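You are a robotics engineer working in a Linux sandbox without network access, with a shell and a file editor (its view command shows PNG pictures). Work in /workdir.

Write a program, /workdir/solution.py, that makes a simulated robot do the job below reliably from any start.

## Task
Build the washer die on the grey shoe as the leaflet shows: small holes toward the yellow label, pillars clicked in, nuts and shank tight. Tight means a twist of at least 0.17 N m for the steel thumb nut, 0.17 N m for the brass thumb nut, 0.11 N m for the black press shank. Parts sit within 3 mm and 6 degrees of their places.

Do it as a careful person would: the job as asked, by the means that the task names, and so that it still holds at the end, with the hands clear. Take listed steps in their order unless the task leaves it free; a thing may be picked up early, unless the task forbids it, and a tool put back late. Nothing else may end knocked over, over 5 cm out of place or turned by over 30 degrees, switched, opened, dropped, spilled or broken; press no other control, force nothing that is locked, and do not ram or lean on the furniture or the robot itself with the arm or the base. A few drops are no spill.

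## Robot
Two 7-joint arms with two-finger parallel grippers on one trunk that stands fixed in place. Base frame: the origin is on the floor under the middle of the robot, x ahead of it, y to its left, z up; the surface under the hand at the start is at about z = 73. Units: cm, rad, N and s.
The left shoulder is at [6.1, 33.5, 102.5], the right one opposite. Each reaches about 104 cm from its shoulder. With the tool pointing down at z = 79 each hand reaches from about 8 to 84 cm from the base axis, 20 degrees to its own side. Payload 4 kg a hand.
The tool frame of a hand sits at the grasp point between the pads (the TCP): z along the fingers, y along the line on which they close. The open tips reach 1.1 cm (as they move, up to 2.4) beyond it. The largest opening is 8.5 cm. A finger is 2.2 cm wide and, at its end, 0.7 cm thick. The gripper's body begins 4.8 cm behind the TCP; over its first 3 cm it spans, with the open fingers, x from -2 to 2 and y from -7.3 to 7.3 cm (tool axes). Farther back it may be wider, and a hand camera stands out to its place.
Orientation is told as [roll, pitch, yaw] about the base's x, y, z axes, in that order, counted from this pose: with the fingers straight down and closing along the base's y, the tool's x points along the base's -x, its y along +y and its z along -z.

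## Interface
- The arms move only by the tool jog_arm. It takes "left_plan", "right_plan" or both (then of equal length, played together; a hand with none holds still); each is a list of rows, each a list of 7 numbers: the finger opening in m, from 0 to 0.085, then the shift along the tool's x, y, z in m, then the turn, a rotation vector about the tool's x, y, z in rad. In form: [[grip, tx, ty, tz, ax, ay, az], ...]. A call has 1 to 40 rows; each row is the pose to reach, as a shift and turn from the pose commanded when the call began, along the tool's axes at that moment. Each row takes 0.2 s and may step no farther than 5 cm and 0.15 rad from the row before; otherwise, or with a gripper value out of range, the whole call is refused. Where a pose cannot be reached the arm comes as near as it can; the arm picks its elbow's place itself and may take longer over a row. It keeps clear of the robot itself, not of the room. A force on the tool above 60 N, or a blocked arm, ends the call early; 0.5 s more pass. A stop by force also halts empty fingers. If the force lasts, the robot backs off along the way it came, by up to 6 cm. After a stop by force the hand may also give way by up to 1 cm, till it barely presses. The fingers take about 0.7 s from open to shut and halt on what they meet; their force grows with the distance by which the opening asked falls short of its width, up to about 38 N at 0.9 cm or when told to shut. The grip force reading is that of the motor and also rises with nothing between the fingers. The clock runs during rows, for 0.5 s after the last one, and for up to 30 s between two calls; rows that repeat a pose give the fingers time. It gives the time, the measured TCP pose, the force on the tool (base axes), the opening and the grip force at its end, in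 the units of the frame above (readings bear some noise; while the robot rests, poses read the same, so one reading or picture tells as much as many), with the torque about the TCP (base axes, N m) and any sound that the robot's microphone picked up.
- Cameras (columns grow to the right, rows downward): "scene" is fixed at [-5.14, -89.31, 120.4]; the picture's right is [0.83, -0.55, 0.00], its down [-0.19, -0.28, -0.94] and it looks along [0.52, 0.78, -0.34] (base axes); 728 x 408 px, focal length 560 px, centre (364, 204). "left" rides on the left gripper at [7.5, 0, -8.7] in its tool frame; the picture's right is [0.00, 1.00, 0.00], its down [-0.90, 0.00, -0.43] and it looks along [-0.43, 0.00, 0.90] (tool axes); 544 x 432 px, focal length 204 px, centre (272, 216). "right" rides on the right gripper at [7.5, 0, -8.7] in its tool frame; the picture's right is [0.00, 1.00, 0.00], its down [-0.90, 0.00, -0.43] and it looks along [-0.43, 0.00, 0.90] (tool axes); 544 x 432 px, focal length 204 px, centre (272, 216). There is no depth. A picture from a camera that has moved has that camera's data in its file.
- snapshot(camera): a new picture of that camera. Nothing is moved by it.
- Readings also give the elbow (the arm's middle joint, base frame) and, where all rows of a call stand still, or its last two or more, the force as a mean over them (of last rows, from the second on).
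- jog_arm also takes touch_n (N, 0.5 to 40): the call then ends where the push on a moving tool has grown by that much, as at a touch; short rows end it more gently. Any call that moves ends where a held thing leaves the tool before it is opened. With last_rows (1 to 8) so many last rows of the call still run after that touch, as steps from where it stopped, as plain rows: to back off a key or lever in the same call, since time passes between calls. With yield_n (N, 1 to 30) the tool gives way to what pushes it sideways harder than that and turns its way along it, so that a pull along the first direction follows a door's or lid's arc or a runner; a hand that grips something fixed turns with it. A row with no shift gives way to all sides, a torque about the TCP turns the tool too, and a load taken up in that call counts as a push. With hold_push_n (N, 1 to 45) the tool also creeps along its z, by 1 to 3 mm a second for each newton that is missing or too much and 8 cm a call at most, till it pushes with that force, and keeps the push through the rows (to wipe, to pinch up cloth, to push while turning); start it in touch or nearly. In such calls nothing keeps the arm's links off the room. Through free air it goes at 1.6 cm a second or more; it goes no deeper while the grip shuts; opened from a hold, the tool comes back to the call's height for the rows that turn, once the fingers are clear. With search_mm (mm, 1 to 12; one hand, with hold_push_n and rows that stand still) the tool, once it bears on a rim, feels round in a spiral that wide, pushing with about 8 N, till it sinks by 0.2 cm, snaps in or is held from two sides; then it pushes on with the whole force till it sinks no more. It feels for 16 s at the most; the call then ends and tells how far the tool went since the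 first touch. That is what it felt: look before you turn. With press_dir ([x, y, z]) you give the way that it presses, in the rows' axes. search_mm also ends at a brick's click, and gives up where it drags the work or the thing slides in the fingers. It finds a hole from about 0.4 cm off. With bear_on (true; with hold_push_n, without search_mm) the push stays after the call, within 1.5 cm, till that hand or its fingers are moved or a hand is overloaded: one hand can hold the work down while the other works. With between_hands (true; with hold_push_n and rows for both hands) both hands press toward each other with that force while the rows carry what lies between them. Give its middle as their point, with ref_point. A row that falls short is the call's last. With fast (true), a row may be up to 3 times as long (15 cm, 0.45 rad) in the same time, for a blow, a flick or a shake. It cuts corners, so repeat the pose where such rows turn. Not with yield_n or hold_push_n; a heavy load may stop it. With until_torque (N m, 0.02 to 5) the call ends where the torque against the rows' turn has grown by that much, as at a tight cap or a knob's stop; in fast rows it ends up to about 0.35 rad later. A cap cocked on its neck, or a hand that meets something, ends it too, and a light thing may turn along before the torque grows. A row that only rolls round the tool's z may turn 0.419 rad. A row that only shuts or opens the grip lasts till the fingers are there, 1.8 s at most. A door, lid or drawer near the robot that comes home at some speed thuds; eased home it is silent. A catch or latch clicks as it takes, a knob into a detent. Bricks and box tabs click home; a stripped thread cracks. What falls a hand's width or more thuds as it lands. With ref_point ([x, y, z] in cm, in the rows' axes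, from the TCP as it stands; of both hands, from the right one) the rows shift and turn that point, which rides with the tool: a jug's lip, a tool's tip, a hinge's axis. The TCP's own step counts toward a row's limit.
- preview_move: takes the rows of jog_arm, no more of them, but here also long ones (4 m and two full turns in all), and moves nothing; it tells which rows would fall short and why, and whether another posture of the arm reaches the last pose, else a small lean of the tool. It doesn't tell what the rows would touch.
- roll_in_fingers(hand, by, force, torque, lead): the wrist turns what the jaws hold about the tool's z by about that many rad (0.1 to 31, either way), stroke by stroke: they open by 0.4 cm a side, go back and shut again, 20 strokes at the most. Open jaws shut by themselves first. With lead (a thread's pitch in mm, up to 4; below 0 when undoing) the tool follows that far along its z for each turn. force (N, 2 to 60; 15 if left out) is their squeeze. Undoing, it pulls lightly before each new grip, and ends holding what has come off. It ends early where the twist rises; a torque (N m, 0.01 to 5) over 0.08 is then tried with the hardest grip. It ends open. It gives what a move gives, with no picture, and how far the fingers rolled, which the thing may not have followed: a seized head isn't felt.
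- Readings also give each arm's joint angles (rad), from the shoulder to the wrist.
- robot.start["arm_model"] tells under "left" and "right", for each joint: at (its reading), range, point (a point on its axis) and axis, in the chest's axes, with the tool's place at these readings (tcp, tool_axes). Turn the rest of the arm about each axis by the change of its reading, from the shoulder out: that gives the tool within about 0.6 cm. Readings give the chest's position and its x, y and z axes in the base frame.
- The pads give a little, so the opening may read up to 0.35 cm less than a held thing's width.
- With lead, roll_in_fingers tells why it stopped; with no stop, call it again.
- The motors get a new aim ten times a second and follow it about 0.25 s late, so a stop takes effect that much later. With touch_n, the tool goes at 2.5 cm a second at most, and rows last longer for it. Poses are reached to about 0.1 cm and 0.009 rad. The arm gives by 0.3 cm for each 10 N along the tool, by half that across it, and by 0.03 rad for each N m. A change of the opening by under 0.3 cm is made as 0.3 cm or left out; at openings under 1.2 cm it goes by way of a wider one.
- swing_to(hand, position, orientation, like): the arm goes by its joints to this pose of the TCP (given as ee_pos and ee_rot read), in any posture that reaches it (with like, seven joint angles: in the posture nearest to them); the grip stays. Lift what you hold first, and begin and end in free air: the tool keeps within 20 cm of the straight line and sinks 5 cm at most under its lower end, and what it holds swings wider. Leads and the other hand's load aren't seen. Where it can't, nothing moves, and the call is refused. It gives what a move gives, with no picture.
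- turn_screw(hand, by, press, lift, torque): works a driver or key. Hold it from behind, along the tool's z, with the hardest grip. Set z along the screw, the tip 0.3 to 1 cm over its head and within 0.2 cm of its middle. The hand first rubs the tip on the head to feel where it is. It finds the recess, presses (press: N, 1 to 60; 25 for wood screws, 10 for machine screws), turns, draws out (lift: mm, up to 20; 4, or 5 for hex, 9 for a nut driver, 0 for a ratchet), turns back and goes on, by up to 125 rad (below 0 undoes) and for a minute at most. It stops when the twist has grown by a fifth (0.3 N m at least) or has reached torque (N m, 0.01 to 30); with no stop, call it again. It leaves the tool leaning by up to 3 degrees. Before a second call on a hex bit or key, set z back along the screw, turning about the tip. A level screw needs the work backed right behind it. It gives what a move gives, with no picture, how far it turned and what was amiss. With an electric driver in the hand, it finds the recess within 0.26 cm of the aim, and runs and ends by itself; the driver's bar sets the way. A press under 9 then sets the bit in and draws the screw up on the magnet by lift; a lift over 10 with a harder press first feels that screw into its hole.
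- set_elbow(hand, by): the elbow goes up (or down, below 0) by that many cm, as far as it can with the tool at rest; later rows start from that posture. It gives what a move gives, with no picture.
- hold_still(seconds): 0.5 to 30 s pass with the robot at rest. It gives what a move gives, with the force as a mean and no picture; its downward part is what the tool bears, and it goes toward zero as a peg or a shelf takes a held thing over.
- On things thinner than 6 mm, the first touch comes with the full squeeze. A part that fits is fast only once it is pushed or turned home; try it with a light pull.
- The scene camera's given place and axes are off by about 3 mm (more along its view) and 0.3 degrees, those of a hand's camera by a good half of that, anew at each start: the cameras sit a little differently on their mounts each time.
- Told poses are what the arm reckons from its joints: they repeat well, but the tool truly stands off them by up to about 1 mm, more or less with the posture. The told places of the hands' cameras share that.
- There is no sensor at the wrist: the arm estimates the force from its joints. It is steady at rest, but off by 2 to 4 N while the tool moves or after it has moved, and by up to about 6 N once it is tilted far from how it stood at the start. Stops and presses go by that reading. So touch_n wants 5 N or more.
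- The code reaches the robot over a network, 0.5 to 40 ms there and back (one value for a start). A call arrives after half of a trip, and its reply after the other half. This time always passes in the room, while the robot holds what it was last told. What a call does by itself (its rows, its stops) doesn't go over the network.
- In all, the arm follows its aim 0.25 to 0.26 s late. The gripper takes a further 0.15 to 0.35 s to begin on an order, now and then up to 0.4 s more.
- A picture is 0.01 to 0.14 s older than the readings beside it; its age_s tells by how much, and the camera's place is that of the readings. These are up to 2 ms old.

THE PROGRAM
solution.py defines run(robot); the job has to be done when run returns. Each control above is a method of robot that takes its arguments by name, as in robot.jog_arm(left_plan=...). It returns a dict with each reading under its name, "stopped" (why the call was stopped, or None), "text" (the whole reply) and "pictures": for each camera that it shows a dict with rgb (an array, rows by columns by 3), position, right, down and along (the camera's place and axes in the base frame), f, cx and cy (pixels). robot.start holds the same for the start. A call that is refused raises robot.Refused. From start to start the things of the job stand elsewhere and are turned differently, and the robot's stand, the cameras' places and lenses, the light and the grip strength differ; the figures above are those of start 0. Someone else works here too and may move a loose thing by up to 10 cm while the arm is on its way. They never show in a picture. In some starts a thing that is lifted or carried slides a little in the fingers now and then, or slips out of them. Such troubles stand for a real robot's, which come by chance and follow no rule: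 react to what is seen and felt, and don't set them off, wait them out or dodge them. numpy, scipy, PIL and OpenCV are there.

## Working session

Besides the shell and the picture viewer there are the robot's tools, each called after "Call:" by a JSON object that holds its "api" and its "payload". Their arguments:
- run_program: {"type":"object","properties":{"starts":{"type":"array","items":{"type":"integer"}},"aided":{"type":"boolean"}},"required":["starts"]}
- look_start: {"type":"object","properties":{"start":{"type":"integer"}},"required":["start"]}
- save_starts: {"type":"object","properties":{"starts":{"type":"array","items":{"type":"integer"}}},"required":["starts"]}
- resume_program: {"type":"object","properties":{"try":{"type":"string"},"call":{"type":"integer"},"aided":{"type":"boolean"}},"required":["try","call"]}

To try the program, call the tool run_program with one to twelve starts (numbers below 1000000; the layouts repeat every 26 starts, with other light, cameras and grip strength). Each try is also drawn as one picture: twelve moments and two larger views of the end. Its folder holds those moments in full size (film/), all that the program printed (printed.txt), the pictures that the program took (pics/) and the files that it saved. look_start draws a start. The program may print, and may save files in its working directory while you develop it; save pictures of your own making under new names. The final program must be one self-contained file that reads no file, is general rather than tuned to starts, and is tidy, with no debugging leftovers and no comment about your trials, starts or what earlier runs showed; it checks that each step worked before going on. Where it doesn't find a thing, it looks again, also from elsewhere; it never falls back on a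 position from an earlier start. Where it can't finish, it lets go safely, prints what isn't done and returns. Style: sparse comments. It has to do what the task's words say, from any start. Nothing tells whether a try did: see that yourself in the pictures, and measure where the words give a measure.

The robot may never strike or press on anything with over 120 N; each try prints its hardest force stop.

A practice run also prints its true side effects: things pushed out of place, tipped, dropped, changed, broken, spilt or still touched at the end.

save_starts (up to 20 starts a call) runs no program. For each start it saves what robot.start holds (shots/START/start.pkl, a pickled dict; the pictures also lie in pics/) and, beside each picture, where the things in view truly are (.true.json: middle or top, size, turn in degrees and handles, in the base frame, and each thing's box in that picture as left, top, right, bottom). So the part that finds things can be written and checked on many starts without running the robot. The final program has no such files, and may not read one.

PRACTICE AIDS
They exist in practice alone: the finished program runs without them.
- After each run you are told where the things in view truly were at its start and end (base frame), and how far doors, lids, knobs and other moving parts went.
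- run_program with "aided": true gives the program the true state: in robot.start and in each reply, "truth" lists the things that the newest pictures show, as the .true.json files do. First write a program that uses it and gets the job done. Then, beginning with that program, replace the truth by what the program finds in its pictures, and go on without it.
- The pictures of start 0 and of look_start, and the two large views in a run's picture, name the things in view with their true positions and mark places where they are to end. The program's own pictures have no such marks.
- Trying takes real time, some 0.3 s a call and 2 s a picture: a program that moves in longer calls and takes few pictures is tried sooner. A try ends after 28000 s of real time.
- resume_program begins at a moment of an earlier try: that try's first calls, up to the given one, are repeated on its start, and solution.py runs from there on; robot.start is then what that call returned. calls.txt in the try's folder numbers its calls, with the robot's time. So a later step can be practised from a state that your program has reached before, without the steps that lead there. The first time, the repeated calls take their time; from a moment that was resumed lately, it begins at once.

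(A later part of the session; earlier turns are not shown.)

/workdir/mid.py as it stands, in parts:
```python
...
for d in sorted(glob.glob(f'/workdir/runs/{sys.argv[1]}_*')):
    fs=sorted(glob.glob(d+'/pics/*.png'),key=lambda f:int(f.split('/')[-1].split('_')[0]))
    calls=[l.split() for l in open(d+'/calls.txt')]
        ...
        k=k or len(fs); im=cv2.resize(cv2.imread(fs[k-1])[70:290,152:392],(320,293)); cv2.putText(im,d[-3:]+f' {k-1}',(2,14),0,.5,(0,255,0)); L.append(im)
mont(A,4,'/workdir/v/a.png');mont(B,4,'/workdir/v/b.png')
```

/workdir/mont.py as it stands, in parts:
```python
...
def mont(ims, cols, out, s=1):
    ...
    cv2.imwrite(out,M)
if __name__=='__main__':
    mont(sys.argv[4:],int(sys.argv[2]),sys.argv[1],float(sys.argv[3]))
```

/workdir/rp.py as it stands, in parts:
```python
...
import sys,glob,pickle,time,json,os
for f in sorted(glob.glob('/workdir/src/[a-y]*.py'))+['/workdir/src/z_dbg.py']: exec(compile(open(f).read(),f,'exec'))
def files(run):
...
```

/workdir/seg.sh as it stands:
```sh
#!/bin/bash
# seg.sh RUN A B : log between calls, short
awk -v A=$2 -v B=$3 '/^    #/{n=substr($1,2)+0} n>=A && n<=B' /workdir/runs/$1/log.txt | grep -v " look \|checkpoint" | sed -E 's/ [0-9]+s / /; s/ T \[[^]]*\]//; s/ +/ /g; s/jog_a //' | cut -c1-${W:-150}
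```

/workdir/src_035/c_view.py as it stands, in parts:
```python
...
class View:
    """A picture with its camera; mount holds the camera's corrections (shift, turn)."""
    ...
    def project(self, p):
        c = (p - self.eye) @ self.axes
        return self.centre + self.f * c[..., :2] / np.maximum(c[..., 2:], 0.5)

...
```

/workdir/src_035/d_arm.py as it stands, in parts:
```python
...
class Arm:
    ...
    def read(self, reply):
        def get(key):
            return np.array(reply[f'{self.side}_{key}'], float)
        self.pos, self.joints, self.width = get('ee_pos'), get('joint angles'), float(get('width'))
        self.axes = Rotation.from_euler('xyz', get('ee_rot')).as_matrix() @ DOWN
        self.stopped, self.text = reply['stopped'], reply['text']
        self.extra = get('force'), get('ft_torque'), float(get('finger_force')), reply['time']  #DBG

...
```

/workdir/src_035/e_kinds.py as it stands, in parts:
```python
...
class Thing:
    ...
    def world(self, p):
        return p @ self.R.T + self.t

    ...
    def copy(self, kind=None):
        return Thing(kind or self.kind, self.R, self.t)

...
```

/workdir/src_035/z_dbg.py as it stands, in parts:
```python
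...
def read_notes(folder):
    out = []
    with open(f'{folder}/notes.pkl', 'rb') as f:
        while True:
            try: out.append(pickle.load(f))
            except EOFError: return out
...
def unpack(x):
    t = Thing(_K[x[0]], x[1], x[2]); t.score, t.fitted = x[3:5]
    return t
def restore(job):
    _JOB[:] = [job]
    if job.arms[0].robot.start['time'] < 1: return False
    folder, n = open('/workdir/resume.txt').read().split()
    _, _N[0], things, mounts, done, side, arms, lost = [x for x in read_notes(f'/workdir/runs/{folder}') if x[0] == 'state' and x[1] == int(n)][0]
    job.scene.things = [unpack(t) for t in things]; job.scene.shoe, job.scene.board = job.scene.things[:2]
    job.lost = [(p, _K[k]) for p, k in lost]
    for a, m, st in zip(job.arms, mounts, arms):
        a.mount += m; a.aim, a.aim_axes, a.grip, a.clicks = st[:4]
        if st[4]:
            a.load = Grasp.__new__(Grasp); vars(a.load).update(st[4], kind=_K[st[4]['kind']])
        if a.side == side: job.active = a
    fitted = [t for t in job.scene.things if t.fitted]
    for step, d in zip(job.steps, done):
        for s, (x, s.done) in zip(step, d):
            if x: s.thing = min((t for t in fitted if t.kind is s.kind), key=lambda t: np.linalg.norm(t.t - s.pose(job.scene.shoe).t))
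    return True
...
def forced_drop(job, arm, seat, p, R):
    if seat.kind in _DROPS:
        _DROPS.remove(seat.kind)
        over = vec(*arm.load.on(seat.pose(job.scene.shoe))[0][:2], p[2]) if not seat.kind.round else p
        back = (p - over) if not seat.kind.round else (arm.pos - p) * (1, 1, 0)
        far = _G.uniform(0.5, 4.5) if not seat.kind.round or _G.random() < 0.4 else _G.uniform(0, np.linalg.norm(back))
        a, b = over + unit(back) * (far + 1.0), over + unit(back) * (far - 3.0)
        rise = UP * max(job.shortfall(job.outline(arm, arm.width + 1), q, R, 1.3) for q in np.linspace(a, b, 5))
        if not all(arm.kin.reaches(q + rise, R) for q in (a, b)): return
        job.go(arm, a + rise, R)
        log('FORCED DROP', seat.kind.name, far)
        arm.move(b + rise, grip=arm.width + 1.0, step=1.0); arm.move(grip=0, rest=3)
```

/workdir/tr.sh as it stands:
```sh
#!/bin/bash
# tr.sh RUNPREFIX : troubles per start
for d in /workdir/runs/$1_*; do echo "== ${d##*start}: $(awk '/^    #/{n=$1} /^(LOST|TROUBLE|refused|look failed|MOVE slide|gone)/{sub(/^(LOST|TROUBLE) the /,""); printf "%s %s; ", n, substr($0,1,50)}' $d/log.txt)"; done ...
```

Call:
{"api": "run_program", "payload": {"starts": [200,201,202,203,204,205,206,207,208,209,210,211]}}

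```text
start 200: the program ran to its end; ended at 2876 s after 1068 calls; force stops 0; side effects: none; picture: runs/035_start200/film.png
truly, at the start (base frame, cm): steel die plate middle [53.1, 33.3, 73.6], turned -83.0 degrees; small die ring middle [55.7, -21.9, 74.5], turned -71.0 degrees; large die ring middle [89.9, -20.5, 73.6], turned -31.0 degrees; blue stripper plate middle [52.4, 53.1, 73.5], turned -85.0 degrees; long punch plate middle [67.7, 39.1, 75.1], turned 79.0 degrees; green spacer plate middle [68.2, 8.8, 73.4], turned -16.0 degrees; red top plate middle [36.2, 32.0, 73.6], turned -88.0 degrees; small round punch middle [59.8, -27.0, 76.3], turned -124.0 degrees; large round punch middle [70.1, 7.5, 76.2], turned 68.0 degrees; yellow die spring middle [70.0, -36.0, 75.0], turned -140.0 degrees; brass guide bush middle [37.5, -12.3, 75.0], turned -11.0 degrees; yellow die spring middle [45.6, -2.5, 75.0], turned 176.0 degrees; brass guide bush middle [50.6, -7.5, 75.9], turned -163.0 degrees; steel thumb nut middle [46.7, 2.5, 73.7], turned 170.0 degrees; brass thumb nut middle [52.0, -29.8, 74.2], turned 136.0 degrees; guide pillar middle [70.0, -5.0, 78.9], turned -90.0 degrees
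truly, at the end (base frame, cm): steel die plate middle [57.2, 14.0, 75.8], turned -90.0 degrees; blue stripper plate middle [57.2, 14.0, 76.9], turned -90.0 degrees; long punch plate middle [57.2, 14.0, 81.9], turned -90.0 degrees; green spacer plate middle [57.3, 13.9, 81.4], turned -90.0 degrees; red top plate middle [57.2, 14.0, 82.4], turned 90.0 degrees; small round punch middle [55.8, 14.0, 79.3], turned -57.0 degrees; yellow die spring middle [57.2, 22.0, 77.2], turned 176.0 degrees; brass guide bush middle [57.2, 22.0, 81.2], turned -17.0 degrees; yellow die spring middle [57.2, 6.0, 77.2], turned -154.0 degrees; brass guide bush middle [57.2, 6.0, 81.2], turned -179.0 degrees; steel thumb nut middle [57.2, 18.0, 78.1], turned -28.0 degrees; brass thumb nut middle [57.2, 10.0, 83.7], turned -118.0 degrees; guide pillar middle [57.2, 22.0, 78.6], turned 120.0 degrees; steel thumb nut middle [57.2, 10.0, 78.1], turned -124.0 degrees; brass thumb nut middle [57.2, 18.0, 83.7], turned 61.0 degrees; guide pillar middle [57.2, 6.0, 78.6], turned 15.0 degrees
The die is built.

start 201: the program ran to its end; ended at 5511 s after 2108 calls; force stops 0; side effects: none; picture: runs/035_start201/film.png
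truly, at the start (base frame, cm): steel die plate middle [48.4, 40.0, 73.6], turned 150.0 degrees; small die ring middle [77.1, 10.4, 73.6], turned 67.0 degrees; large die ring middle [68.8, -9.1, 74.5], turned 176.0 degrees; blue stripper plate middle [48.9, 51.3, 73.5], turned -166.0 degrees; long punch plate middle [76.8, 42.0, 75.1], turned -94.0 degrees; green spacer plate middle [53.2, 19.6, 73.4], turned -176.0 degrees; red top plate middle [67.3, 44.8, 73.6], turned 91.0 degrees; small round punch middle [45.7, -0.2, 75.4], turned 93.0 degrees; large round punch middle [46.2, 7.8, 75.4], turned -80.0 degrees; yellow die spring middle [85.7, -8.8, 75.0], turned 90.0 degrees; brass guide bush middle [53.9, 2.2, 75.0], turned -100.0 degrees; yellow die spring middle [67.6, -2.5, 75.2], turned 179.0 degrees; brass guide bush middle [61.8, -27.8, 75.9], turned 9.0 degrees; steel thumb nut middle [88.4, -26.6, 73.7], turned 147.0 degrees; brass thumb nut middle [67.1, -36.7, 73.7], turned 88.0 degrees; guide pillar middle [80.0, -5.0, 78.9], turned -90.0 degrees
truly, at the end (base frame, cm): steel die plate middle [67.2, 14.1, 75.8], turned -90.0 degrees; blue stripper plate middle [67.2, 14.1, 76.9], turned -90.0 degrees; long punch plate middle [67.2, 14.0, 81.9], turned -90.0 degrees; green spacer plate middle [53.2, 19.6, 73.4], turned -176.0 degrees; red top plate middle [67.3, 44.8, 73.6], turned 91.0 degrees; small round punch middle [52.0, 4.0, 75.4], turned 52.0 degrees; large round punch middle [68.2, 14.0, 79.3], turned 23.0 degrees; brass guide bush middle [67.2, 22.0, 81.2], turned 105.0 degrees; yellow die spring middle [67.2, 6.0, 77.2], turned 62.0 degrees; brass guide bush middle [67.2, 6.0, 81.2], turned -94.0 degrees; brass thumb nut middle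 [67.1, -36.7, 73.7], turned 88.0 degrees; guide pillar middle [67.2, 6.0, 78.6], turned 180.0 degrees; brass thumb nut middle [62.3, -13.2, 74.6], turned -5.0 degrees; guide pillar middle [67.2, 22.0, 78.6], turned -45.0 degrees; black press shank middle [80.8, -34.7, 74.2], turned 68.0 degrees; orange washer pack middle [57.0, -63.5, 74.8], turned 0.0 degrees
Stopped: the small punch was not found
Not done: small punch, spacer plate, top plate, brass thumb nut, brass thumb nut, press shank

start 202: the program ran to its end; ended at 5227 s after 1216 calls; force stops 0; side effects: none; picture: runs/035_start202/film.png
truly, at the start (base frame, cm): steel die plate middle [44.1, 19.1, 73.6], turned 108.0 degrees; small die ring middle [65.0, -13.9, 73.8], turned 180.0 degrees; large die ring middle [44.0, -6.7, 73.6], turned 119.0 degrees; blue stripper plate middle [53.9, 33.5, 73.5], turned 89.0 degrees; long punch plate middle [76.1, 28.4, 75.1], turned -93.0 degrees; green spacer plate middle [73.8, 0.7, 73.4], turned -51.0 degrees; red top plate middle [65.3, 27.2, 73.6], turned -72.0 degrees; small round punch middle [43.4, -14.1, 75.4], turned 3.0 degrees; large round punch middle [67.0, -39.6, 76.3], turned -121.0 degrees; yellow die spring middle [50.6, -1.3, 75.0], turned 152.0 degrees; brass guide bush middle [70.6, -26.8, 75.9], turned 180.0 degrees; yellow die spring middle [52.7, 11.1, 75.0], turned -151.0 degrees; brass guide bush middle [55.7, -11.0, 75.0], turned 60.0 degrees; steel thumb nut middle [69.7, 11.7, 73.7], turned 139.0 degrees; brass thumb nut middle [42.7, -27.5, 73.7], turned 56.0 degrees; guide pillar middle [74.5, -17.9, 78.9], turned -89.0 degrees
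truly, at the end (base frame, cm): steel die plate middle [62.2, 4.0, 75.8], turned -90.0 degrees; blue stripper plate middle [62.2, 4.1, 76.9], turned 90.0 degrees; long punch plate middle [62.2, 4.0, 81.9], turned -90.0 degrees; green spacer plate middle [62.2, 4.0, 81.4], turned -90.0 degrees; red top plate middle [62.2, 4.0, 82.4], turned -91.0 degrees; small round punch middle [60.8, 4.0, 79.3], turned -174.0 degrees; yellow die spring middle [62.2, 12.0, 77.2], turned 74.0 degrees; brass guide bush middle [62.2, -4.0, 81.2], turned -135.0 degrees; yellow die spring middle [62.2, -3.9, 77.2], turned 150.0 degrees; brass guide bush middle [62.2, 12.0, 81.2], turned -105.0 degrees; brass thumb nut middle [62.1, 0.0, 83.7], turned -107.0 degrees; guide pillar middle [62.2, -4.0, 78.6], turned -29.0 degrees; brass thumb nut middle [62.2, 8.0, 83.7], turned -63.0 degrees; guide pillar middle [62.2, 12.0, 78.6], turned -133.0 degrees; black press shank middle [62.1, 4.0, 84.6], turned 102.0 degrees; orange washer pack middle [52.0, -73.5, 74.8], turned 0.0 degrees
Stopped: the press shank went wrong too often
Not done: press shank

start 203: the program ran to its end; ended at 5900 s after 1537 calls; force stops 0; side effects: none; picture: runs/035_start203/film.png
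truly, at the start (base frame, cm): steel die plate middle [42.8, 17.9, 73.6], turned -166.0 degrees; small die ring middle [46.3, -27.4, 73.6], turned -85.0 degrees; large die ring middle [55.7, -8.9, 74.5], turned 116.0 degrees; blue stripper plate middle [67.4, 51.7, 73.5], turned 31.0 degrees; long punch plate middle [74.4, 33.9, 75.1], turned -94.0 degrees; green spacer plate middle [76.6, 10.9, 73.4], turned -86.0 degrees; red top plate middle [60.1, 30.2, 73.6], turned -126.0 degrees; small round punch middle [48.7, -35.2, 75.4], turned 117.0 degrees; large round punch middle [77.9, 6.8, 76.2], turned -85.0 degrees; yellow die spring middle [52.6, 6.4, 75.0], turned 36.0 degrees; brass guide bush middle [67.3, -40.1, 75.0], turned 149.0 degrees; yellow die spring middle [41.2, -14.1, 75.0], turned -87.0 degrees; brass guide bush middle [41.4, 7.0, 75.0], turned -58.0 degrees; steel thumb nut middle [59.0, -22.6, 74.6], turned -59.0 degrees; brass thumb nut middle [70.7, -8.7, 74.6], turned 109.0 degrees; guide pillar middle [75.0, -10.0, 78.9], turned -90.0 degrees
truly, at the end (base frame, cm): steel die plate middle [62.2, 9.0, 75.8], turned -90.0 degrees; blue stripper plate middle [62.2, 9.0, 76.9], turned 90.0 degrees; long punch plate middle [62.2, 9.0, 81.9], turned -90.0 degrees; green spacer plate middle [62.3, 9.0, 81.4], turned -90.0 degrees; red top plate middle [62.2, 9.0, 82.4], turned -90.0 degrees; yellow die spring middle [62.2, 17.0, 77.2], turned 164.0 degrees; brass guide bush middle [62.2, 1.0, 81.2], turned 75.0 degrees; yellow die spring middle [62.2, 1.0, 77.2], turned -13.0 degrees; brass guide bush middle [62.2, 17.0, 81.2], turned 91.0 degrees; brass thumb nut middle [62.2, 13.0, 83.7], turned -108.0 degrees; guide pillar middle [62.2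, 1.0, 78.6], turned 0.0 degrees; brass thumb nut middle [62.2, 5.0, 83.7], turned -140.0 degrees; guide pillar middle [62.2, 17.0, 78.6], turned 46.0 degrees; black press shank middle [62.2, 9.0, 84.6], turned 103.0 degrees; orange washer pack middle [52.0, -68.5, 74.8], turned 0.0 degrees; green anchor pack middle [46.0, -76.5, 74.8], turned 3.0 degrees
Stopped: the press shank went wrong too often
Not done: press shank

start 204: the program ran to its end; ended at 3356 s after 1268 calls; force stops 0; side effects: none; picture: runs/035_start204/film.png
truly, at the start (base frame, cm): steel die plate middle [34.0, 18.8, 73.6], turned -65.0 degrees; small die ring middle [54.9, -43.9, 73.6], turned 3.0 degrees; large die ring middle [44.2, -40.4, 73.6], turned 150.0 degrees; blue stripper plate middle [59.5, 55.5, 73.5], turned -20.0 degrees; long punch plate middle [38.7, 37.6, 75.1], turned 130.0 degrees; green spacer plate middle [45.2, 16.9, 73.4], turned -103.0 degrees; red top plate middle [63.5, 33.5, 73.6], turned -73.0 degrees; small round punch middle [76.9, -18.4, 75.4], turned -101.0 degrees; large round punch middle [84.8, -28.2, 75.4], turned 58.0 degrees; yellow die spring middle [76.1, -35.1, 75.0], turned 46.0 degrees; brass guide bush middle [62.2, -41.3, 75.0], turned 140.0 degrees; yellow die spring middle [65.0, -25.9, 75.9], turned -49.0 degrees; brass guide bush middle [48.6, -3.7, 74.3], turned 39.0 degrees; steel thumb nut middle [46.5, 19.2, 74.5], turned 49.0 degrees; brass thumb nut middle [46.1, -20.9, 73.7], turned 17.0 degrees; guide pillar middle [70.0, -10.0, 78.9], turned -90.0 degrees
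truly, at the end (base frame, cm): steel die plate middle [57.2, 9.1, 75.8], turned -90.0 degrees; blue stripper plate middle [57.2, 9.0, 76.9], turned -90.0 degrees; long punch plate middle [57.2, 9.1, 81.9], turned -91.0 degrees; green spacer plate middle [57.3, 9.1, 81.4], turned -91.0 degrees; red top plate middle [57.2, 9.0, 82.4], turned -91.0 degrees; large round punch middle [58.1, 9.0, 79.3], turned -161.0 degrees; yellow die spring middle [57.2, 17.0, 77.2], turned 46.0 degrees; brass guide bush middle [57.2, 1.0, 81.2], turned 159.0 degrees; yellow die spring middle [57.3, 1.1, 77.2], turned -140.0 degrees; brass guide bush middle [57.2, 17.0, 81.2], turned -44.0 degrees; brass thumb nut middle [57.2, 5.1, 83.7], turned 64.0 degrees; guide pillar middle [57.2, 17.0, 78.6], turned -150.0 degrees; steel thumb nut middle [57.2, 13.0, 78.1], turned 146.0 degrees; brass thumb nut middle [57.3, 13.1, 83.7], turned 141.0 degrees; guide pillar middle [57.2, 1.0, 78.6], turned -31.0 degrees; black press shank middle [57.2, 9.0, 84.6], turned -69.0 degrees
The die is built.

start 205: the program ran to its end; ended at 5100 s after 1235 calls; force stops 0; side effects: none; picture: runs/035_start205/film.png
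truly, at the start (base frame, cm): steel die plate middle [57.8, 39.8, 73.6], turned -68.0 degrees; small die ring middle [50.4, -0.6, 73.6], turned -41.0 degrees; large die ring middle [60.3, 1.9, 74.1], turned -160.0 degrees; blue stripper plate middle [43.6, 42.1, 73.5], turned -15.0 degrees; long punch plate middle [74.9, 40.9, 75.1], turned -97.0 degrees; green spacer plate middle [48.5, 7.7, 73.4], turned 84.0 degrees; red top plate middle [66.6, 40.2, 73.6], turned -90.0 degrees; small round punch middle [72.2, 6.4, 75.4], turned -118.0 degrees; large round punch middle [67.8, -15.6, 76.3], turned -179.0 degrees; yellow die spring middle [45.2, -26.1, 75.0], turned -96.0 degrees; brass guide bush middle [74.6, 17.8, 75.0], turned -78.0 degrees; yellow die spring middle [62.2, -32.4, 75.0], turned 48.0 degrees; brass guide bush middle [44.2, -15.9, 75.0], turned 77.0 degrees; steel thumb nut middle [73.0, 2.1, 73.7], turned -95.0 degrees; brass thumb nut middle [82.0, -16.6, 73.7], turned -20.0 degrees; guide pillar middle [75.0, -5.0, 78.9], turned -90.0 degrees
truly, at the end (base frame, cm): steel die plate middle [62.2, 14.0, 75.8], turned -90.0 degrees; blue stripper plate middle [62.2, 14.0, 76.9], turned -90.0 degrees; long punch plate middle [62.2, 14.0, 81.9], turned -90.0 degrees; green spacer plate middle [62.2, 14.0, 81.4], turned -90.0 degrees; red top plate middle [62.2, 14.0, 82.4], turned 90.0 degrees; small round punch middle [60.9, 14.0, 79.3], turned 123.0 degrees; brass guide bush middle [62.2, 22.0, 81.2], turned -167.0 degrees; yellow die spring middle [62.2, 6.1, 77.2], turned 4.0 degrees; brass guide bush middle [62.2, 6.0, 81.2], turned 4.0 degrees; brass thumb nut middle [62.3, 18.0, 83.7], turned -135.0 degrees; guide pillar middle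 [62.2, 22.0, 78.6], turned -150.0 degrees; steel thumb nut middle [62.2, 10.0, 78.1], turned 54.0 degrees; brass thumb nut middle [62.2, 10.0, 83.7], turned -88.0 degrees; guide pillar middle [62.2, 6.0, 78.6], turned -30.0 degrees; black press shank middle [62.2, 14.0, 84.6], turned -36.0 degrees; orange washer pack middle [52.0, -63.5, 74.8], turned 0.0 degrees
Stopped: the press shank went wrong too often
Not done: press shank

start 206: the program ran to its end; ended at 2930 s after 1107 calls; force stops 0; side effects: none; picture: runs/035_start206/film.png
truly, at the start (base frame, cm): steel die plate middle [49.4, 16.4, 73.6], turned -97.0 degrees; small die ring middle [61.9, -31.2, 73.6], turned 88.0 degrees; large die ring middle [81.0, -23.5, 73.6], turned -87.0 degrees; blue stripper plate middle [52.4, 35.0, 73.5], turned 130.0 degrees; long punch plate middle [74.4, 36.4, 75.1], turned -91.0 degrees; green spacer plate middle [77.0, 19.0, 73.4], turned -92.0 degrees; red top plate middle [66.6, 44.0, 73.6], turned 90.0 degrees; small round punch middle [43.3, -10.7, 75.4], turned -12.0 degrees; large round punch middle [59.2, 0.5, 74.1], turned -177.0 degrees; yellow die spring middle [86.7, -13.3, 75.0], turned -141.0 degrees; brass guide bush middle [42.3, 0.7, 75.0], turned 89.0 degrees; yellow die spring middle [74.6, 5.6, 75.0], turned 20.0 degrees; brass guide bush middle [71.1, -33.3, 75.0], turned -1.0 degrees; steel thumb nut middle [70.6, 16.7, 73.7], turned -121.0 degrees; brass thumb nut middle [83.8, -8.2, 73.7], turned -2.0 degrees; guide pillar middle [75.0, -5.0, 78.9], turned -90.0 degrees
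truly, at the end (base frame, cm): long punch plate middle [62.3, 14.0, 81.9], turned -90.0 degrees; red top plate middle [62.2, 13.9, 82.4], turned 90.0 degrees; brass guide bush middle [62.2, 6.0, 81.2], turned 14.0 degrees; brass guide bush middle [62.2, 22.0, 81.2], turned -14.0 degrees; brass thumb nut middle [62.3, 18.0, 83.7], turned -151.0 degrees; guide pillar middle [62.2, 22.0, 78.6], turned -150.0 degrees; brass thumb nut middle [62.3, 10.0, 83.7], turned 72.0 degrees; guide pillar middle [62.2, 6.0, 78.6], turned -30.0 degrees; black press shank middle [62.2, 13.9, 84.6], turned -6.0 degrees; orange washer pack middle [52.0, -63.5, 74.8], turned 0.0 degrees; green anchor pack middle [46.0, -71.5, 74.8], turned 3.0 degrees; yellow nut pack middle [58.5, -71.5, 74.8], turned -3.0 degrees
The die is built.

start 207: the program ran to its end; ended at 2634 s after 977 calls; force stops 0; side effects: none; picture: runs/035_start207/film.png
truly, at the start (base frame, cm): steel die plate middle [52.6, 19.5, 73.6], turned -158.0 degrees; small die ring middle [72.2, -29.3, 74.5], turned 85.0 degrees; large die ring middle [48.7, -45.9, 73.6], turned 60.0 degrees; blue stripper plate middle [47.7, 35.3, 73.5], turned 43.0 degrees; long punch plate middle [76.1, 21.2, 75.1], turned -90.0 degrees; green spacer plate middle [47.8, -12.7, 73.4], turned 46.0 degrees; red top plate middle [67.0, 32.8, 73.6], turned 81.0 degrees; small round punch middle [48.2, 4.0, 75.4], turned -148.0 degrees; large round punch middle [59.0, -34.0, 76.3], turned -47.0 degrees; yellow die spring middle [74.4, -11.8, 74.3], turned 177.0 degrees; brass guide bush middle [57.3, -17.5, 75.9], turned -109.0 degrees; yellow die spring middle [57.7, -28.4, 75.9], turned -101.0 degrees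; brass guide bush middle [41.3, -29.1, 75.0], turned -170.0 degrees; steel thumb nut middle [46.3, -22.8, 73.7], turned 26.0 degrees; brass thumb nut middle [70.2, -42.2, 74.2], turned -86.0 degrees; guide pillar middle [76.0, -17.5, 78.9], turned -91.0 degrees
truly, at the end (base frame, cm): steel die plate middle [62.2, -1.0, 75.8], turned -90.0 degrees; blue stripper plate middle [62.2, -1.0, 76.9], turned -90.0 degrees; long punch plate middle [62.2, -1.0, 81.9], turned -91.0 degrees; green spacer plate middle [62.2, -1.0, 81.4], turned -90.0 degrees; red top plate middle [62.2, -0.9, 82.4], turned -90.0 degrees; brass guide bush middle [62.2, -9.0, 81.2], turned -108.0 degrees; yellow die spring middle [62.2, -9.0, 77.2], turned -56.0 degrees; brass guide bush middle [62.2, 7.0, 81.2], turned 114.0 degrees; brass thumb nut middle [62.2, -5.0, 83.7], turned -97.0 degrees; guide pillar middle [62.2, -9.0, 78.6], turned -124.0 degrees; brass thumb nut middle [62.2, 3.0, 83.7], turned -74.0 degrees; guide pillar middle [62.2, 7.0, 78.6], turned 30.0 degrees; black press shank middle [62.2, -0.9, 84.6], turned -112.0 degrees; medium anchor nut middle [62.5, 67.4, 74.5], turned -90.0 degrees; orange washer pack middle [52.0, -78.5, 74.8], turned 0.0 degrees
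The die is built.

start 208: the program ran to its end; ended at 5522 s after 2093 calls; force stops 0; side effects: none; picture: runs/035_start208/film.png
truly, at the start (base frame, cm): steel die plate middle [31.6, 13.8, 73.6], turned 159.0 degrees; small die ring middle [70.1, -50.5, 73.6], turned 115.0 degrees; large die ring middle [65.6, -41.0, 74.5], turned 171.0 degrees; blue stripper plate middle [56.4, 26.7, 73.5], turned 85.0 degrees; long punch plate middle [68.7, 28.4, 75.1], turned -93.0 degrees; green spacer plate middle [43.4, -14.4, 73.4], turned 126.0 degrees; red top plate middle [45.5, 30.7, 73.6], turned -88.0 degrees; small round punch middle [59.1, -48.3, 75.4], turned -27.0 degrees; large round punch middle [38.2, -24.4, 75.4], turned 0.0 degrees; yellow die spring middle [42.5, -1.2, 75.0], turned 169.0 degrees; brass guide bush middle [43.5, -39.9, 75.0], turned 110.0 degrees; yellow die spring middle [66.7, -13.2, 75.0], turned 2.0 degrees; brass guide bush middle [31.1, -24.6, 75.0], turned 78.0 degrees; steel thumb nut middle [51.9, -19.2, 74.6], turned 58.0 degrees; brass thumb nut middle [70.7, -5.1, 73.7], turned 90.0 degrees; guide pillar middle [70.0, -20.0, 78.9], turned -90.0 degrees
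truly, at the end (base frame, cm): steel die plate middle [57.2, -1.0, 75.8], turned -90.0 degrees; blue stripper plate middle [57.2, -1.0, 76.9], turned -90.0 degrees; long punch plate middle [57.3, -0.9, 81.9], turned -90.0 degrees; green spacer plate middle [40.0, -4.0, 73.4], turned -30.0 degrees; red top plate middle [45.5, 30.7, 73.6], turned -88.0 degrees; small round punch middle [55.7, -1.8, 81.6], turned 12.0 degrees; large round punch middle [58.2, -1.0, 79.3], turned -122.0 degrees; yellow die spring middle [57.2, 7.0, 77.2], turned 123.0 degrees; brass guide bush middle [57.2, -9.0, 81.2], turned 80.0 degrees; yellow die spring middle [57.2, -9.0, 77.2], turned 0.0 degrees; brass guide bush middle [57.2, 7.0, 81.2], turned -177.0 degrees; steel thumb nut middle [57.2, 3.0, 78.1], turned -80.0 degrees; brass thumb nut middle [70.9, -5.0, 73.7], turned 90.0 degrees; guide pillar middle [57.2, -9.0, 78.6], turned 30.0 degrees; steel thumb nut middle [57.2, -5.0, 78.1], turned 162.0 degrees; brass thumb nut middle [59.1, -21.0, 74.6], turned 58.0 degrees
Stopped: the small punch was not found
Not done: small punch, spacer plate, top plate, brass thumb nut, brass thumb nut, press shank

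start 209: the program ran to its end; ended at 6684 s after 1741 calls; force stops 0; side effects: none; picture: runs/035_start209/film.png
truly, at the start (base frame, cm): steel die plate middle [69.6, 17.2, 73.6], turned -9.0 degrees; small die ring middle [48.8, 13.0, 73.6], turned 20.0 degrees; large die ring middle [56.8, -24.5, 74.5], turned -91.0 degrees; blue stripper plate middle [44.3, 39.9, 73.5], turned -70.0 degrees; long punch plate middle [70.6, 38.4, 75.1], turned -92.0 degrees; green spacer plate middle [35.9, 12.1, 73.4], turned 11.0 degrees; red top plate middle [58.7, 36.8, 73.6], turned -70.0 degrees; small round punch middle [77.7, -31.8, 75.4], turned 118.0 degrees; large round punch middle [46.5, -11.1, 75.4], turned 72.0 degrees; yellow die spring middle [60.8, -36.8, 74.3], turned -177.0 degrees; brass guide bush middle [67.0, 3.6, 75.0], turned -7.0 degrees; yellow die spring middle [55.6, -7.1, 75.9], turned 23.0 degrees; brass guide bush middle [51.9, -19.3, 75.9], turned -43.0 degrees; steel thumb nut middle [71.4, -1.6, 73.7], turned -146.0 degrees; brass thumb nut middle [41.7, -30.6, 73.7], turned -68.0 degrees; guide pillar middle [70.0, -10.0, 78.9], turned -90.0 degrees
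truly, at the end (base frame, cm): steel die plate middle [57.2, 9.1, 75.8], turned -90.0 degrees; blue stripper plate middle [57.2, 9.1, 76.9], turned -90.0 degrees; long punch plate middle [57.3, 9.0, 81.9], turned -90.0 degrees; green spacer plate middle [57.2, 9.0, 81.4], turned -90.0 degrees; red top plate middle [57.2, 9.0, 82.4], turned -90.0 degrees; yellow die spring middle [57.2, 1.0, 77.2], turned 133.0 degrees; brass guide bush middle [57.2, 17.1, 81.2], turned -105.0 degrees; brass guide bush middle [57.2, 1.0, 81.2], turned -9.0 degrees; brass thumb nut middle [57.3, 13.0, 83.7], turned -51.0 degrees; guide pillar middle [57.2, 17.0, 78.6], turned -150.0 degrees; brass thumb nut middle [57.2, 5.0, 83.7], turned 156.0 degrees; guide pillar middle [57.2, 1.0, 78.6], turned 13.0 degrees; black press shank middle [57.2, 9.1, 84.6], turned -62.0 degrees; orange washer pack middle [47.0, -68.5, 74.8], turned 0.0 degrees; green anchor pack middle [41.0, -76.5, 74.8], turned 3.0 degrees; yellow nut pack middle [53.5, -76.5, 74.8], turned -3.0 degrees
Stopped: the press shank went wrong too often
Not done: press shank

start 210: the program ran to its end; ended at 4787 s after 1059 calls; force stops 0; side effects: none; picture: runs/035_start210/film.png
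truly, at the start (base frame, cm): steel die plate middle [50.5, 42.9, 73.6], turned 3.0 degrees; small die ring middle [59.1, -23.6, 74.5], turned 101.0 degrees; large die ring middle [51.1, -14.5, 74.5], turned -164.0 degrees; blue stripper plate middle [42.5, 31.2, 73.5], turned 147.0 degrees; long punch plate middle [71.2, 42.5, 75.1], turned -87.0 degrees; green spacer plate middle [69.1, 15.9, 73.4], turned 68.0 degrees; red top plate middle [63.5, 39.7, 73.6], turned -90.0 degrees; small round punch middle [68.4, 24.4, 75.4], turned 154.0 degrees; large round punch middle [58.6, -36.6, 75.4], turned 157.0 degrees; yellow die spring middle [54.7, 2.0, 75.0], turned -45.0 degrees; brass guide bush middle [34.8, -17.3, 75.0], turned -171.0 degrees; yellow die spring middle [69.2, 5.7, 75.0], turned 8.0 degrees; brass guide bush middle [53.2, -27.5, 75.9], turned -78.0 degrees; steel thumb nut middle [63.3, -19.7, 74.6], turned 155.0 degrees; brass thumb nut middle [31.3, -3.8, 73.7], turned 146.0 degrees; guide pillar middle [70.2, -6.9, 78.9], turned -90.0 degrees
truly, at the end (base frame, cm): steel die plate middle [57.2, 14.0, 75.8], turned -90.0 degrees; blue stripper plate middle [57.2, 14.1, 76.9], turned -90.0 degrees; long punch plate middle [57.2, 14.0, 81.9], turned -91.0 degrees; green spacer plate middle [57.2, 14.0, 81.4], turned -91.0 degrees; red top plate middle [57.2, 14.0, 82.4], turned 90.0 degrees; small round punch middle [55.8, 14.0, 79.3], turned 123.0 degrees; yellow die spring middle [57.2, 22.1, 77.2], turned -60.0 degrees; brass guide bush middle [57.2, 6.0, 81.2], turned 112.0 degrees; yellow die spring middle [57.2, 6.0, 77.2], turned -21.0 degrees; brass guide bush middle [57.2, 22.1, 81.2], turned 162.0 degrees; steel thumb nut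 middle [57.2, 18.0, 78.1], turned 44.0 degrees; brass thumb nut middle [57.2, 10.0, 83.7], turned -13.0 degrees; guide pillar middle [57.2, 22.0, 78.6], turned 135.0 degrees; steel thumb nut middle [57.2, 10.0, 78.1], turned 95.0 degrees; brass thumb nut middle [57.2, 18.0, 83.7], turned -66.0 degrees; guide pillar middle [57.2, 6.0, 78.6], turned 0.0 degrees
Stopped: the press shank went wrong too often
Not done: press shank

start 211: the program ran to its end; ended at 2839 s after 1069 calls; force stops 0; side effects: none; picture: runs/035_start211/film.png
truly, at the start (base frame, cm): steel die plate middle [39.4, -4.0, 73.6], turned 169.0 degrees; small die ring middle [36.3, -42.4, 73.6], turned -13.0 degrees; large die ring middle [76.5, -47.1, 73.6], turned -144.0 degrees; blue stripper plate middle [46.8, 26.9, 73.5], turned -1.0 degrees; long punch plate middle [69.7, 22.9, 75.1], turned -93.0 degrees; green spacer plate middle [67.6, -6.4, 73.4], turned 109.0 degrees; red top plate middle [60.0, 16.9, 73.6], turned 94.0 degrees; small round punch middle [52.0, -41.2, 76.3], turned -120.0 degrees; large round punch middle [63.8, -29.4, 76.3], turned -87.0 degrees; yellow die spring middle [75.1, -10.6, 75.0], turned 111.0 degrees; brass guide bush middle [44.2, -9.7, 75.0], turned 58.0 degrees; yellow die spring middle [68.4, -54.9, 75.0], turned 36.0 degrees; brass guide bush middle [37.2, -16.7, 75.0], turned -172.0 degrees; steel thumb nut middle [44.7, -22.4, 73.7], turned -26.0 degrees; brass thumb nut middle [84.5, -38.6, 73.7], turned 49.0 degrees; guide pillar middle [70.0, -25.0, 78.9], turned -90.0 degrees
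truly, at the end (base frame, cm): steel die plate middle [57.2, -6.0, 75.8], turned 90.0 degrees; blue stripper plate middle [57.2, -6.0, 76.9], turned -90.0 degrees; long punch plate middle [57.2, -6.0, 81.9], turned -91.0 degrees; green spacer plate middle [57.1, -6.0, 81.4], turned 89.0 degrees; red top plate middle [57.2, -6.0, 82.4], turned 90.0 degrees; large round punch middle [58.1, -6.0, 79.3], turned -152.0 degrees; brass guide bush middle [57.2, 2.0, 81.2], turned -34.0 degrees; yellow die spring middle [57.3, -14.0, 77.2], turned 82.0 degrees; brass guide bush middle [57.2, -14.0, 81.2], turned 128.0 degrees; brass thumb nut middle [57.1, -10.0, 83.7], turned -9.0 degrees; guide pillar middle [57.2, 2.0, 78.6], turned 60.0 degrees; brass thumb nut middle [57.2, -2.0, 83.7], turned 153.0 degrees; guide pillar middle [57.2, -14.0, 78.6], turned -105.0 degrees; black press shank middle [57.2, -6.0, 84.6], turned 169.0 degrees; medium anchor nut middle [57.5, 62.4, 74.5], turned -90.0 degrees; die parts board middle [61.2, -35.5, 74.4], turned -90.0 degrees
The die is built.
```

```bash
cd /workdir; for d in runs/035_*; do echo "${d##*start}: $(grep 'FORCED DROP' $d/log.txt | sed 's/FORCED DROP //' | tr '\n' ';')"; done; W=420 ./tr.sh 035
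```

```text
200: punch plate 0.95;large punch 2.29;small punch 32.35;spacer plate 0.66;brass thumb nut 3.9;
201: small die ring 0.86;small punch 1.43;
202: die plate 2.44;stripper plate 1.11;top plate 2.29;brass thumb nut 22.18;
203: stripper plate 4.34;guide pillar 0.6;guide bush 14.83;punch plate 3.48;large punch 3.37;top plate 1.6;
204: large die ring 2.64;small die ring 2.68;steel thumb nut 2.45;guide pillar 13.87;punch plate 3.43;large punch 15.39;small punch 24.11;top plate 2.41;press shank 5.61;
205: large die ring 7.49;stripper plate 1.49;steel thumb nut 20.1;punch plate 1.22;top plate 2.03;
206: large die ring 12.72;stripper plate 2.75;punch plate 2.17;press shank 2.84;
207: die plate 1.86;stripper plate 0.5;steel thumb nut 2.17;guide pillar 9.37;
208: die spring 17.62;small punch 0.87;
209: die plate 2.28;punch plate 3.59;small punch 0.63;top plate 2.59;brass thumb nut 2.59;
210: spacer plate 0.69;top plate 3.44;
211: die plate 1.03;stripper plate 3.56;large punch 24.0;spacer plate 4.38;top plate 0.82;brass thumb nut 2.52;
== 200: #507 punch plate slipped out; #623 large punch slipped out; #734 small punch slipped out; #789 spacer plate slipped out; #800 MOVE slide <spacer plate [49.42 10.54 73.4 ] tilt ; #893 brass thumb nut slipped out; 
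== 201: #232 small die ring slipped out; #411 refused it found no way there; nothing moved; #413 refused it found no way there; nothing moved; #753 small punch slipped out; #905 small punch is not where it was; #953 small punch is not where it was; #1103 small punch was not between the fingers; #1271 small punch seems out of reach; #1323 small punch is not in its place; #1470 small punch was not between the fingers; 
== 202: #138 die plate slipped out; #151 gone [<die spring [52.69 11.05 75.  ] tilt 0 yaw 0; #170 MOVE slide <die plate [53.69  5.89 73.6 ] tilt 0 y; #266 small die ring did not go in; #291 small die ring is not where it was; #361 stripper plate slipped out; #374 gone [<die spring [50.56 -1.34 75.  ] tilt 0 yaw 0; #503 refused it found no way there; nothing moved; #801 top plate slipped out; #857 brass thumb nut slip
== 203: #231 stripper plate slipped out; #243 gone [<die spring [52.59  6.47 75.  ] tilt 0 yaw -; #365 gone [<brass thumb nut [46.62  4.4  73.7 ] tilt 0 ; #384 guide pillar slipped out; #598 guide bush slipped out; #664 guide bush slipped out; #714 punch plate slipped out; #745 punch plate slipped out; #870 large punch slipped out; #909 large punch is not where it was; #967 large punch slipped out; #1079 spacer plate
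== 204: #156 large die ring slipped out; #220 small die ring slipped out; #308 steel thumb nut slipped out; #407 guide pillar slipped out; #636 punch plate slipped out; #648 gone [<spacer plate [45.16 16.95 73.4 ] tilt 0 yaw; #782 punch plate has tipped over; #858 large punch slipped out; #931 refused it found no way there; nothing moved; #936 small punch slipped out; #1053 top plate slipped out; #1200 press shank sl
== 205: #176 large die ring slipped out; #264 stripper plate slipped out; #292 MOVE slide <stripper plate [53.89 15.23 73.5 ] til; #344 steel thumb nut slipped out; #622 punch plate slipped out; #850 top plate slipped out; #1036 press shank did not come tight; #1059 press shank did not come tight; #1082 press shank did not come tight; #1105 press shank did not come tight; #1128 press shank did not come tight; #1151 p
== 206: #184 large die ring slipped out; #294 stripper plate slipped out; #306 MOVE slide <stripper plate [53.99 14.21 73.5 ] til; #575 guide bush was not between the fingers; #623 punch plate slipped out; #829 MOVE slide <spacer plate [77.08 19.02 73.4 ] tilt ; #1020 press shank slipped out; 
== 207: #121 die plate slipped out; #151 MOVE slide <die plate [54.91 -2.2  73.6 ] tilt 0 y; #271 stripper plate slipped out; #298 steel thumb nut slipped out; #378 guide pillar slipped out; 
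== 208: #411 die spring slipped out; #691 small punch slipped out; #832 small punch was not between the fingers; #972 MOVE slide <small punch [ 49.78 -41.38  73.63] til; #979 small punch is not where it was; #1135 small punch was not between the fingers; #1274 MOVE slide <small punch [ 49.74 -41.42  73.63] til; #1280 small punch is not where it was; #1460 small punch is not where it was; #1608 small punch was not bet
== 209: #129 die plate slipped out; #140 gone [<small die ring [48.88 12.98 73.6 ] tilt 0 y; #140 MOVE slide <die plate [49.14  8.74 73.6 ] tilt 0 y; #373 gone [<guide bush [ 51.92 -19.33  75.87] tilt 0 ya; #499 die spring slipped out; #582 guide bush slipped out; #630 punch plate slipped out; #733 large punch slipped out; #815 small punch slipped out; #948 MOVE slide <small punch [61.98 26.98 73.66] tilt 8; #976 sma
== 210: #204 large die ring did not go in; #665 spacer plate slipped out; #691 top plate slipped out; #851 press shank did not come tight; #875 press shank did not come tight; #899 press shank did not come tight; #923 press shank did not come tight; #947 press shank did not come tight; #971 press shank did not come tight; #995 press shank did not come tight; #1019 press shank did not come tight; #1043 press shank did
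== 211: #133 die plate slipped out; #291 stripper plate slipped out; #303 MOVE slide <stripper plate [49.25 -5.28 73.5 ] til; #617 large punch slipped out; #751 spacer plate slipped out; #809 top plate slipped out; #833 top plate was not between the fingers; #845 MOVE slide <top plate [49.3  -5.41 73.6 ] tilt 0 y; #938 brass thumb nut slipped out; 
```

```bash
cd /workdir && W=260 ./seg.sh 035_start210 818 866; echo; grep roll_ runs/035_start211/log.txt | tail -3 | cut -c1-330
```

```text
 #818 r {'touch_n': 6} [43.48 2.58 78.88] F [-0.6 2.2 -1.1] w 2.45 t 2250 
 #819 r {'touch_n': 5} [43.49 2.53 78.32] F [-1. 1.3 2.5] w 2.45 t 2252 
 set press shank [ 0.02 -0. -0.1 ]
 #820 r [43.48 2.53 78.33] F [-0.8 2.4 -0.8] w 2.45 t 2253 
 #821 r [43.48 2.53 78.23] F [-1.1 2.6 -1.1] w 3.29 t 2254 
 #822 r [43.47 2.5 82.43] F [ 0.4 0.8 -0.4] w 3.29 t 2256 
MOVE <press shank [42.02 4. 75.53] tilt 0 yaw -45.0 s 1.00> left seat cost 0.22 slant 0 across 0 low 3.0 play 1.8
 #823 r swing [ 38.7 -21.78 91.23] F [-0.9 3. -1.6] w 3.29 t 2259 
 #824 r swing [ 33.97 -46.01 100. ] F [ 0.5 1.3 -2.3] w 3.29 t 2262 
 #825 l [ 34.02 46.02 100.07] F [-0.8 2.6 2. ] w 6.44 t 2263 
 #826 l swing [38.03 25.02 92.5 ] F [-1. 0.9 2.8] w 6.44 t 2268 
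 #827 l swing [42.08 3.96 84.91] F [-0.5 1.4 1.7] w 6.44 t 2273 
 seen <press shank [42.02 4.07 75.53] tilt 0 yaw -45.0 s 0.84> moved [0. 0.08 0. ]
 #829 l [42.03 4.1 81.15] F [-1.9 0.5 2.1] w 4.23 t 2275 
 #830 l {'touch_n': 6} [42.01 4.14 78.41] F [-2.5 1.3 2.2] w 4.23 t 2276 
 #831 l [42.08 4.06 78.45] F [-2.6 1.1 2.8] w 2.48 t 2278 
 gripped 2.48 off [ 0.06 0. -0.07]
 #833 l [42.08 4.08 81.02] F [-0.7 1.7 -0.2] w 2.48 t 2279 
 #834 l [42.03 4.06 92.74] F [-1.1 1.5 -0.6] w 2.48 t 2281 
 #835 l swing [57.33 14.09 92.72] F [-2. 1. -0.2] w 2.48 t 2283 
 #836 l [57.23 14.08 90.86] F [-1.2 1.8 0.2] w 2.48 t 2284 
 held: moved 0.01 [-0.01 0.01 -0. ] spin [ 0. -0. 0.] score 0.65
 base: moved [-0.03 0.02 0. ] yaw -0.12 agr 0.78
 #838 l [57.23 14.08 90.87] F [-1.2 1.8 0.1] w 2.48 t 2285 
 #839 l {'touch_n': 6} [57.29 14.05 88.66] F [-1.5 1.8 0.2] w 2.48 t 2287 
 #840 l [57.26 14.09 88.28] F [-1.6 2.1 -0.1] w 2.48 t 2289 
 feel 0 left 0.75 xy [-0.01 0.01] yaw 0.23
 #841 l [57.26 14.07 87.94] F [-0.9 2. 0.1] w 2.48 t 2290 
 feel 0 left 0.41 xy [-0.01 -0.01] yaw 0.23
 #842 l [57.28 14.09 87.54] F [-1.1 1.8 0.3] w 2.48 t 2291 
 #843 l roll_ {'by': 30, 'lead': 1.5, 'torque': 0.185} [57.15 14.04 87.45] F [-1.4 1.2 2.1] w 3.81 t 2356 fingers rolled: 16.93 | strokes: 6
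 #844 l [57.23 14.12 87.57] F [-2.1 0.9 2.2] w 3.81 t 2357 
 #845 l roll_ {'by': 30, 'lead': 1.5, 'torque': 0.185} [57.22 14.09 87.57] F [-1.1 1.1 1.7] w 3.81 t 2429 fingers rolled: 15.533 | strokes: 6
 #846 l [57.22 14.09 87.57] F [-1.2 1.1 1.6] w 3.81 t 2430 
 #847 l roll_ {'by': 30, 'lead': 1.5, 'torque': 0.135} [57.18 14.01 87.57] F [-2.3 2.9 1. ] w 3.81 t 2490 fingers rolled: 12.566 | strokes: 5
 #848 l [57.27 14.09 87.46] F [-2.4 2.5 1.6] w 3.81 t 2490 
 #849 l roll_ {'by': 30, 'lead': 1.5, 'torque': 0.135} [57.15 14.08 87.42] F [-1.9 1.3 1.4] w 3.81 t 2550 fingers rolled: 12.566 | strokes: 5
 #850 l [57.15 14.08 87.42] F [-1.9 1.1 1.5] w 3.81 t 2551 
 #851 l [57.09 14.1 91.49] F [-2. 2.2 1.1] w 3.81 t 2553 
LOST the press shank did not come tight
 #852 l [57.09 14.09 91.44] F [-1.9 2.1 1. ] w 8.5 t 2554 
 #853 l swing [55.57 13.97 90.61] F [-1.2 0.9 1.9] w 8.5 t 2556 
 #855 l swing [56.81 12.42 90.61] F [-1.9 1.4 2.1] w 8.5 t 2561 
 #857 l swing [57.58 13.81 90.6 ] F [-1.3 0.9 1.2] w 8.5 t 2566 
 #858 l swing [58.39 15.29 90.63] F [-2. 1. 1.9] w 8.5 t 2570 
 #860 l swing [57.07 13.69 95.59] F [-1.7 1.7 1.6] w 8.5 t 2571 
 #862 l swing [57.35 13.93 95.61] F [-1.8 2.1 2.1] w 8.5 t 2578 
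 #863 l swing [57.58 14.12 95.53] F [-1.2 1. 1.1] w 8.5 t 2584 
 fallen [<press shank [57.19 14.08 84.5 ] tilt 1 yaw 0.0 s 0.46>, <press shank [57.18 14.08 84.5 ] tilt 0 yaw -0.0 s 0.46>, <press shank [57.18 14.09 84.5 ] tilt 0 yaw 0.0 s 0.46>]
 seated? [<press shank [57.22 14.07 84.75] tilt 0 yaw -89.9 s 0.53>]
search 15 [] missing []
faint [] missing []
 #865 l [57.58 14.12 95.55] F [-1.1 1.1 1. ] w 3.33 t 2612 
 #866 l swing [57.45 14.06 93.41] F [-2. 2.4 2.8] w 3.33 t 2618 

    #1016 3287s r roll_ {'by': 30, 'lead': 1.25, 'torque': 0.245} [57.16 -9.97 85.9 ] F [-0.2  2.6  1.2] T [-0.26 -0.07  0.01] w 3.51 t 2657 fingers rolled: 7.854 | strokes: 5 | stopped: the twist at the wrist rose to the torque asked for
    #1060 3490s r roll_ {'by': 30, 'lead': 1.5, 'torque': 0.185} [57.28 -5.94 87.5 ] F [0.8 3.9 0.2] T [-0.38  0.1   0.02] w 3.81 t 2798 fingers rolled: 17.104 | strokes: 6
    #1062 3539s r roll_ {'by': 30, 'lead': 1.5, 'torque': 0.185} [57.22 -5.92 87.51] F [0.6 3.5 1.6] T [-0.35 -0.03  0.05] w 3.81 t 2824 fingers rolled: 1.658 | strokes: 3 | stopped: the twist at the wrist rose to the torque asked for
```

```bash
cd /workdir && cat mont.py; cat > g1.py <<'EOF'
# rectified crops of a plate in the pick / hold pictures:  g1.py KIND half RUN_start...
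import sys,glob
for f in sorted(glob.glob('/workdir/src/[a-y]*.py'))+['/workdir/src/z_dbg.py']: exec(compile(open(f).read(),f,'exec'))
from mont import mont
def pics(run):
    d='/workdir/runs/'+run; N=read_notes(d); V=[x for x in N if x[0]=='view']
    fs=sorted(glob.glob(d+'/pics/*.png'),key=lambda f:int(f.split('/')[-1].split('_')[0]))[-len(V):]
    return N,{x[1]:(x,f) for x,f in zip(V,fs)}
def mkview(P,n,mount):
    x,f=P[n]; p=dict(x[4]); p['rgb']=cv2.imread(f)[...,::-1].copy(); r,c=np.indices(p['rgb'].shape[:2])
    v=View(p,mount,((r>240)&(np.abs(c-p['cx'])>8*x[3]-1))|(r>345)); v.raw=cv2.imread(f); return v
if __name__=='__main__':
  L=[]; h=float(sys.argv[2])
  for run in sys.argv[3:]:
    N,P=pics(run)
    E=[x for x in N if x[0] in('pick','hold','seated') and x[7] and x[7][0]==sys.argv[1]]
    k=max(i for i,x in enumerate(E) if x[0]=='pick')
    for x in (E[k],E[k+1],E[-1]):
        v=mkview(P,x[1],x[5]); t=unpack(x[7]); g=np.linspace(-h,h,210); X,Y=np.meshgrid(g,g)
        uv=v.project(t.world(np.stack([X,Y,0*X+t.kind.height],-1))).astype(np.float32)
        im=cv2.remap(v.raw,uv[...,0],uv[...,1],cv2.INTER_CUBIC); cv2.putText(im,run[-3:]+x[0],(2,14),0,.5,(0,255,0)); L.append(im)
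  mont(L,6,'/workdir/v/a.png')
EOF
python3 g1.py "top plate" 1.5 035_start{202,200,203,204,205,206,209,207,210,211}
```

```text
import sys, cv2, numpy as np
def mont(ims, cols, out, s=1):
    ims=[cv2.imread(i) if isinstance(i,str) else i for i in ims]
    h=max(i.shape[0] for i in ims); w=max(i.shape[1] for i in ims)
    rows=(len(ims)+cols-1)//cols
    M=np.zeros((rows*h,cols*w,3),np.uint8)
    for k,i in enumerate(ims):
        M[k//cols*h:k//cols*h+i.shape[0],k%cols*w:k%cols*w+i.shape[1]]=i
    if s!=1: M=cv2.resize(M,None,fx=s,fy=s,interpolation=cv2.INTER_CUBIC if s>1 else cv2.INTER_AREA)
    cv2.imwrite(out,M)
if __name__=='__main__':
    mont(sys.argv[4:],int(sys.argv[2]),sys.argv[1],float(sys.argv[3]))
```

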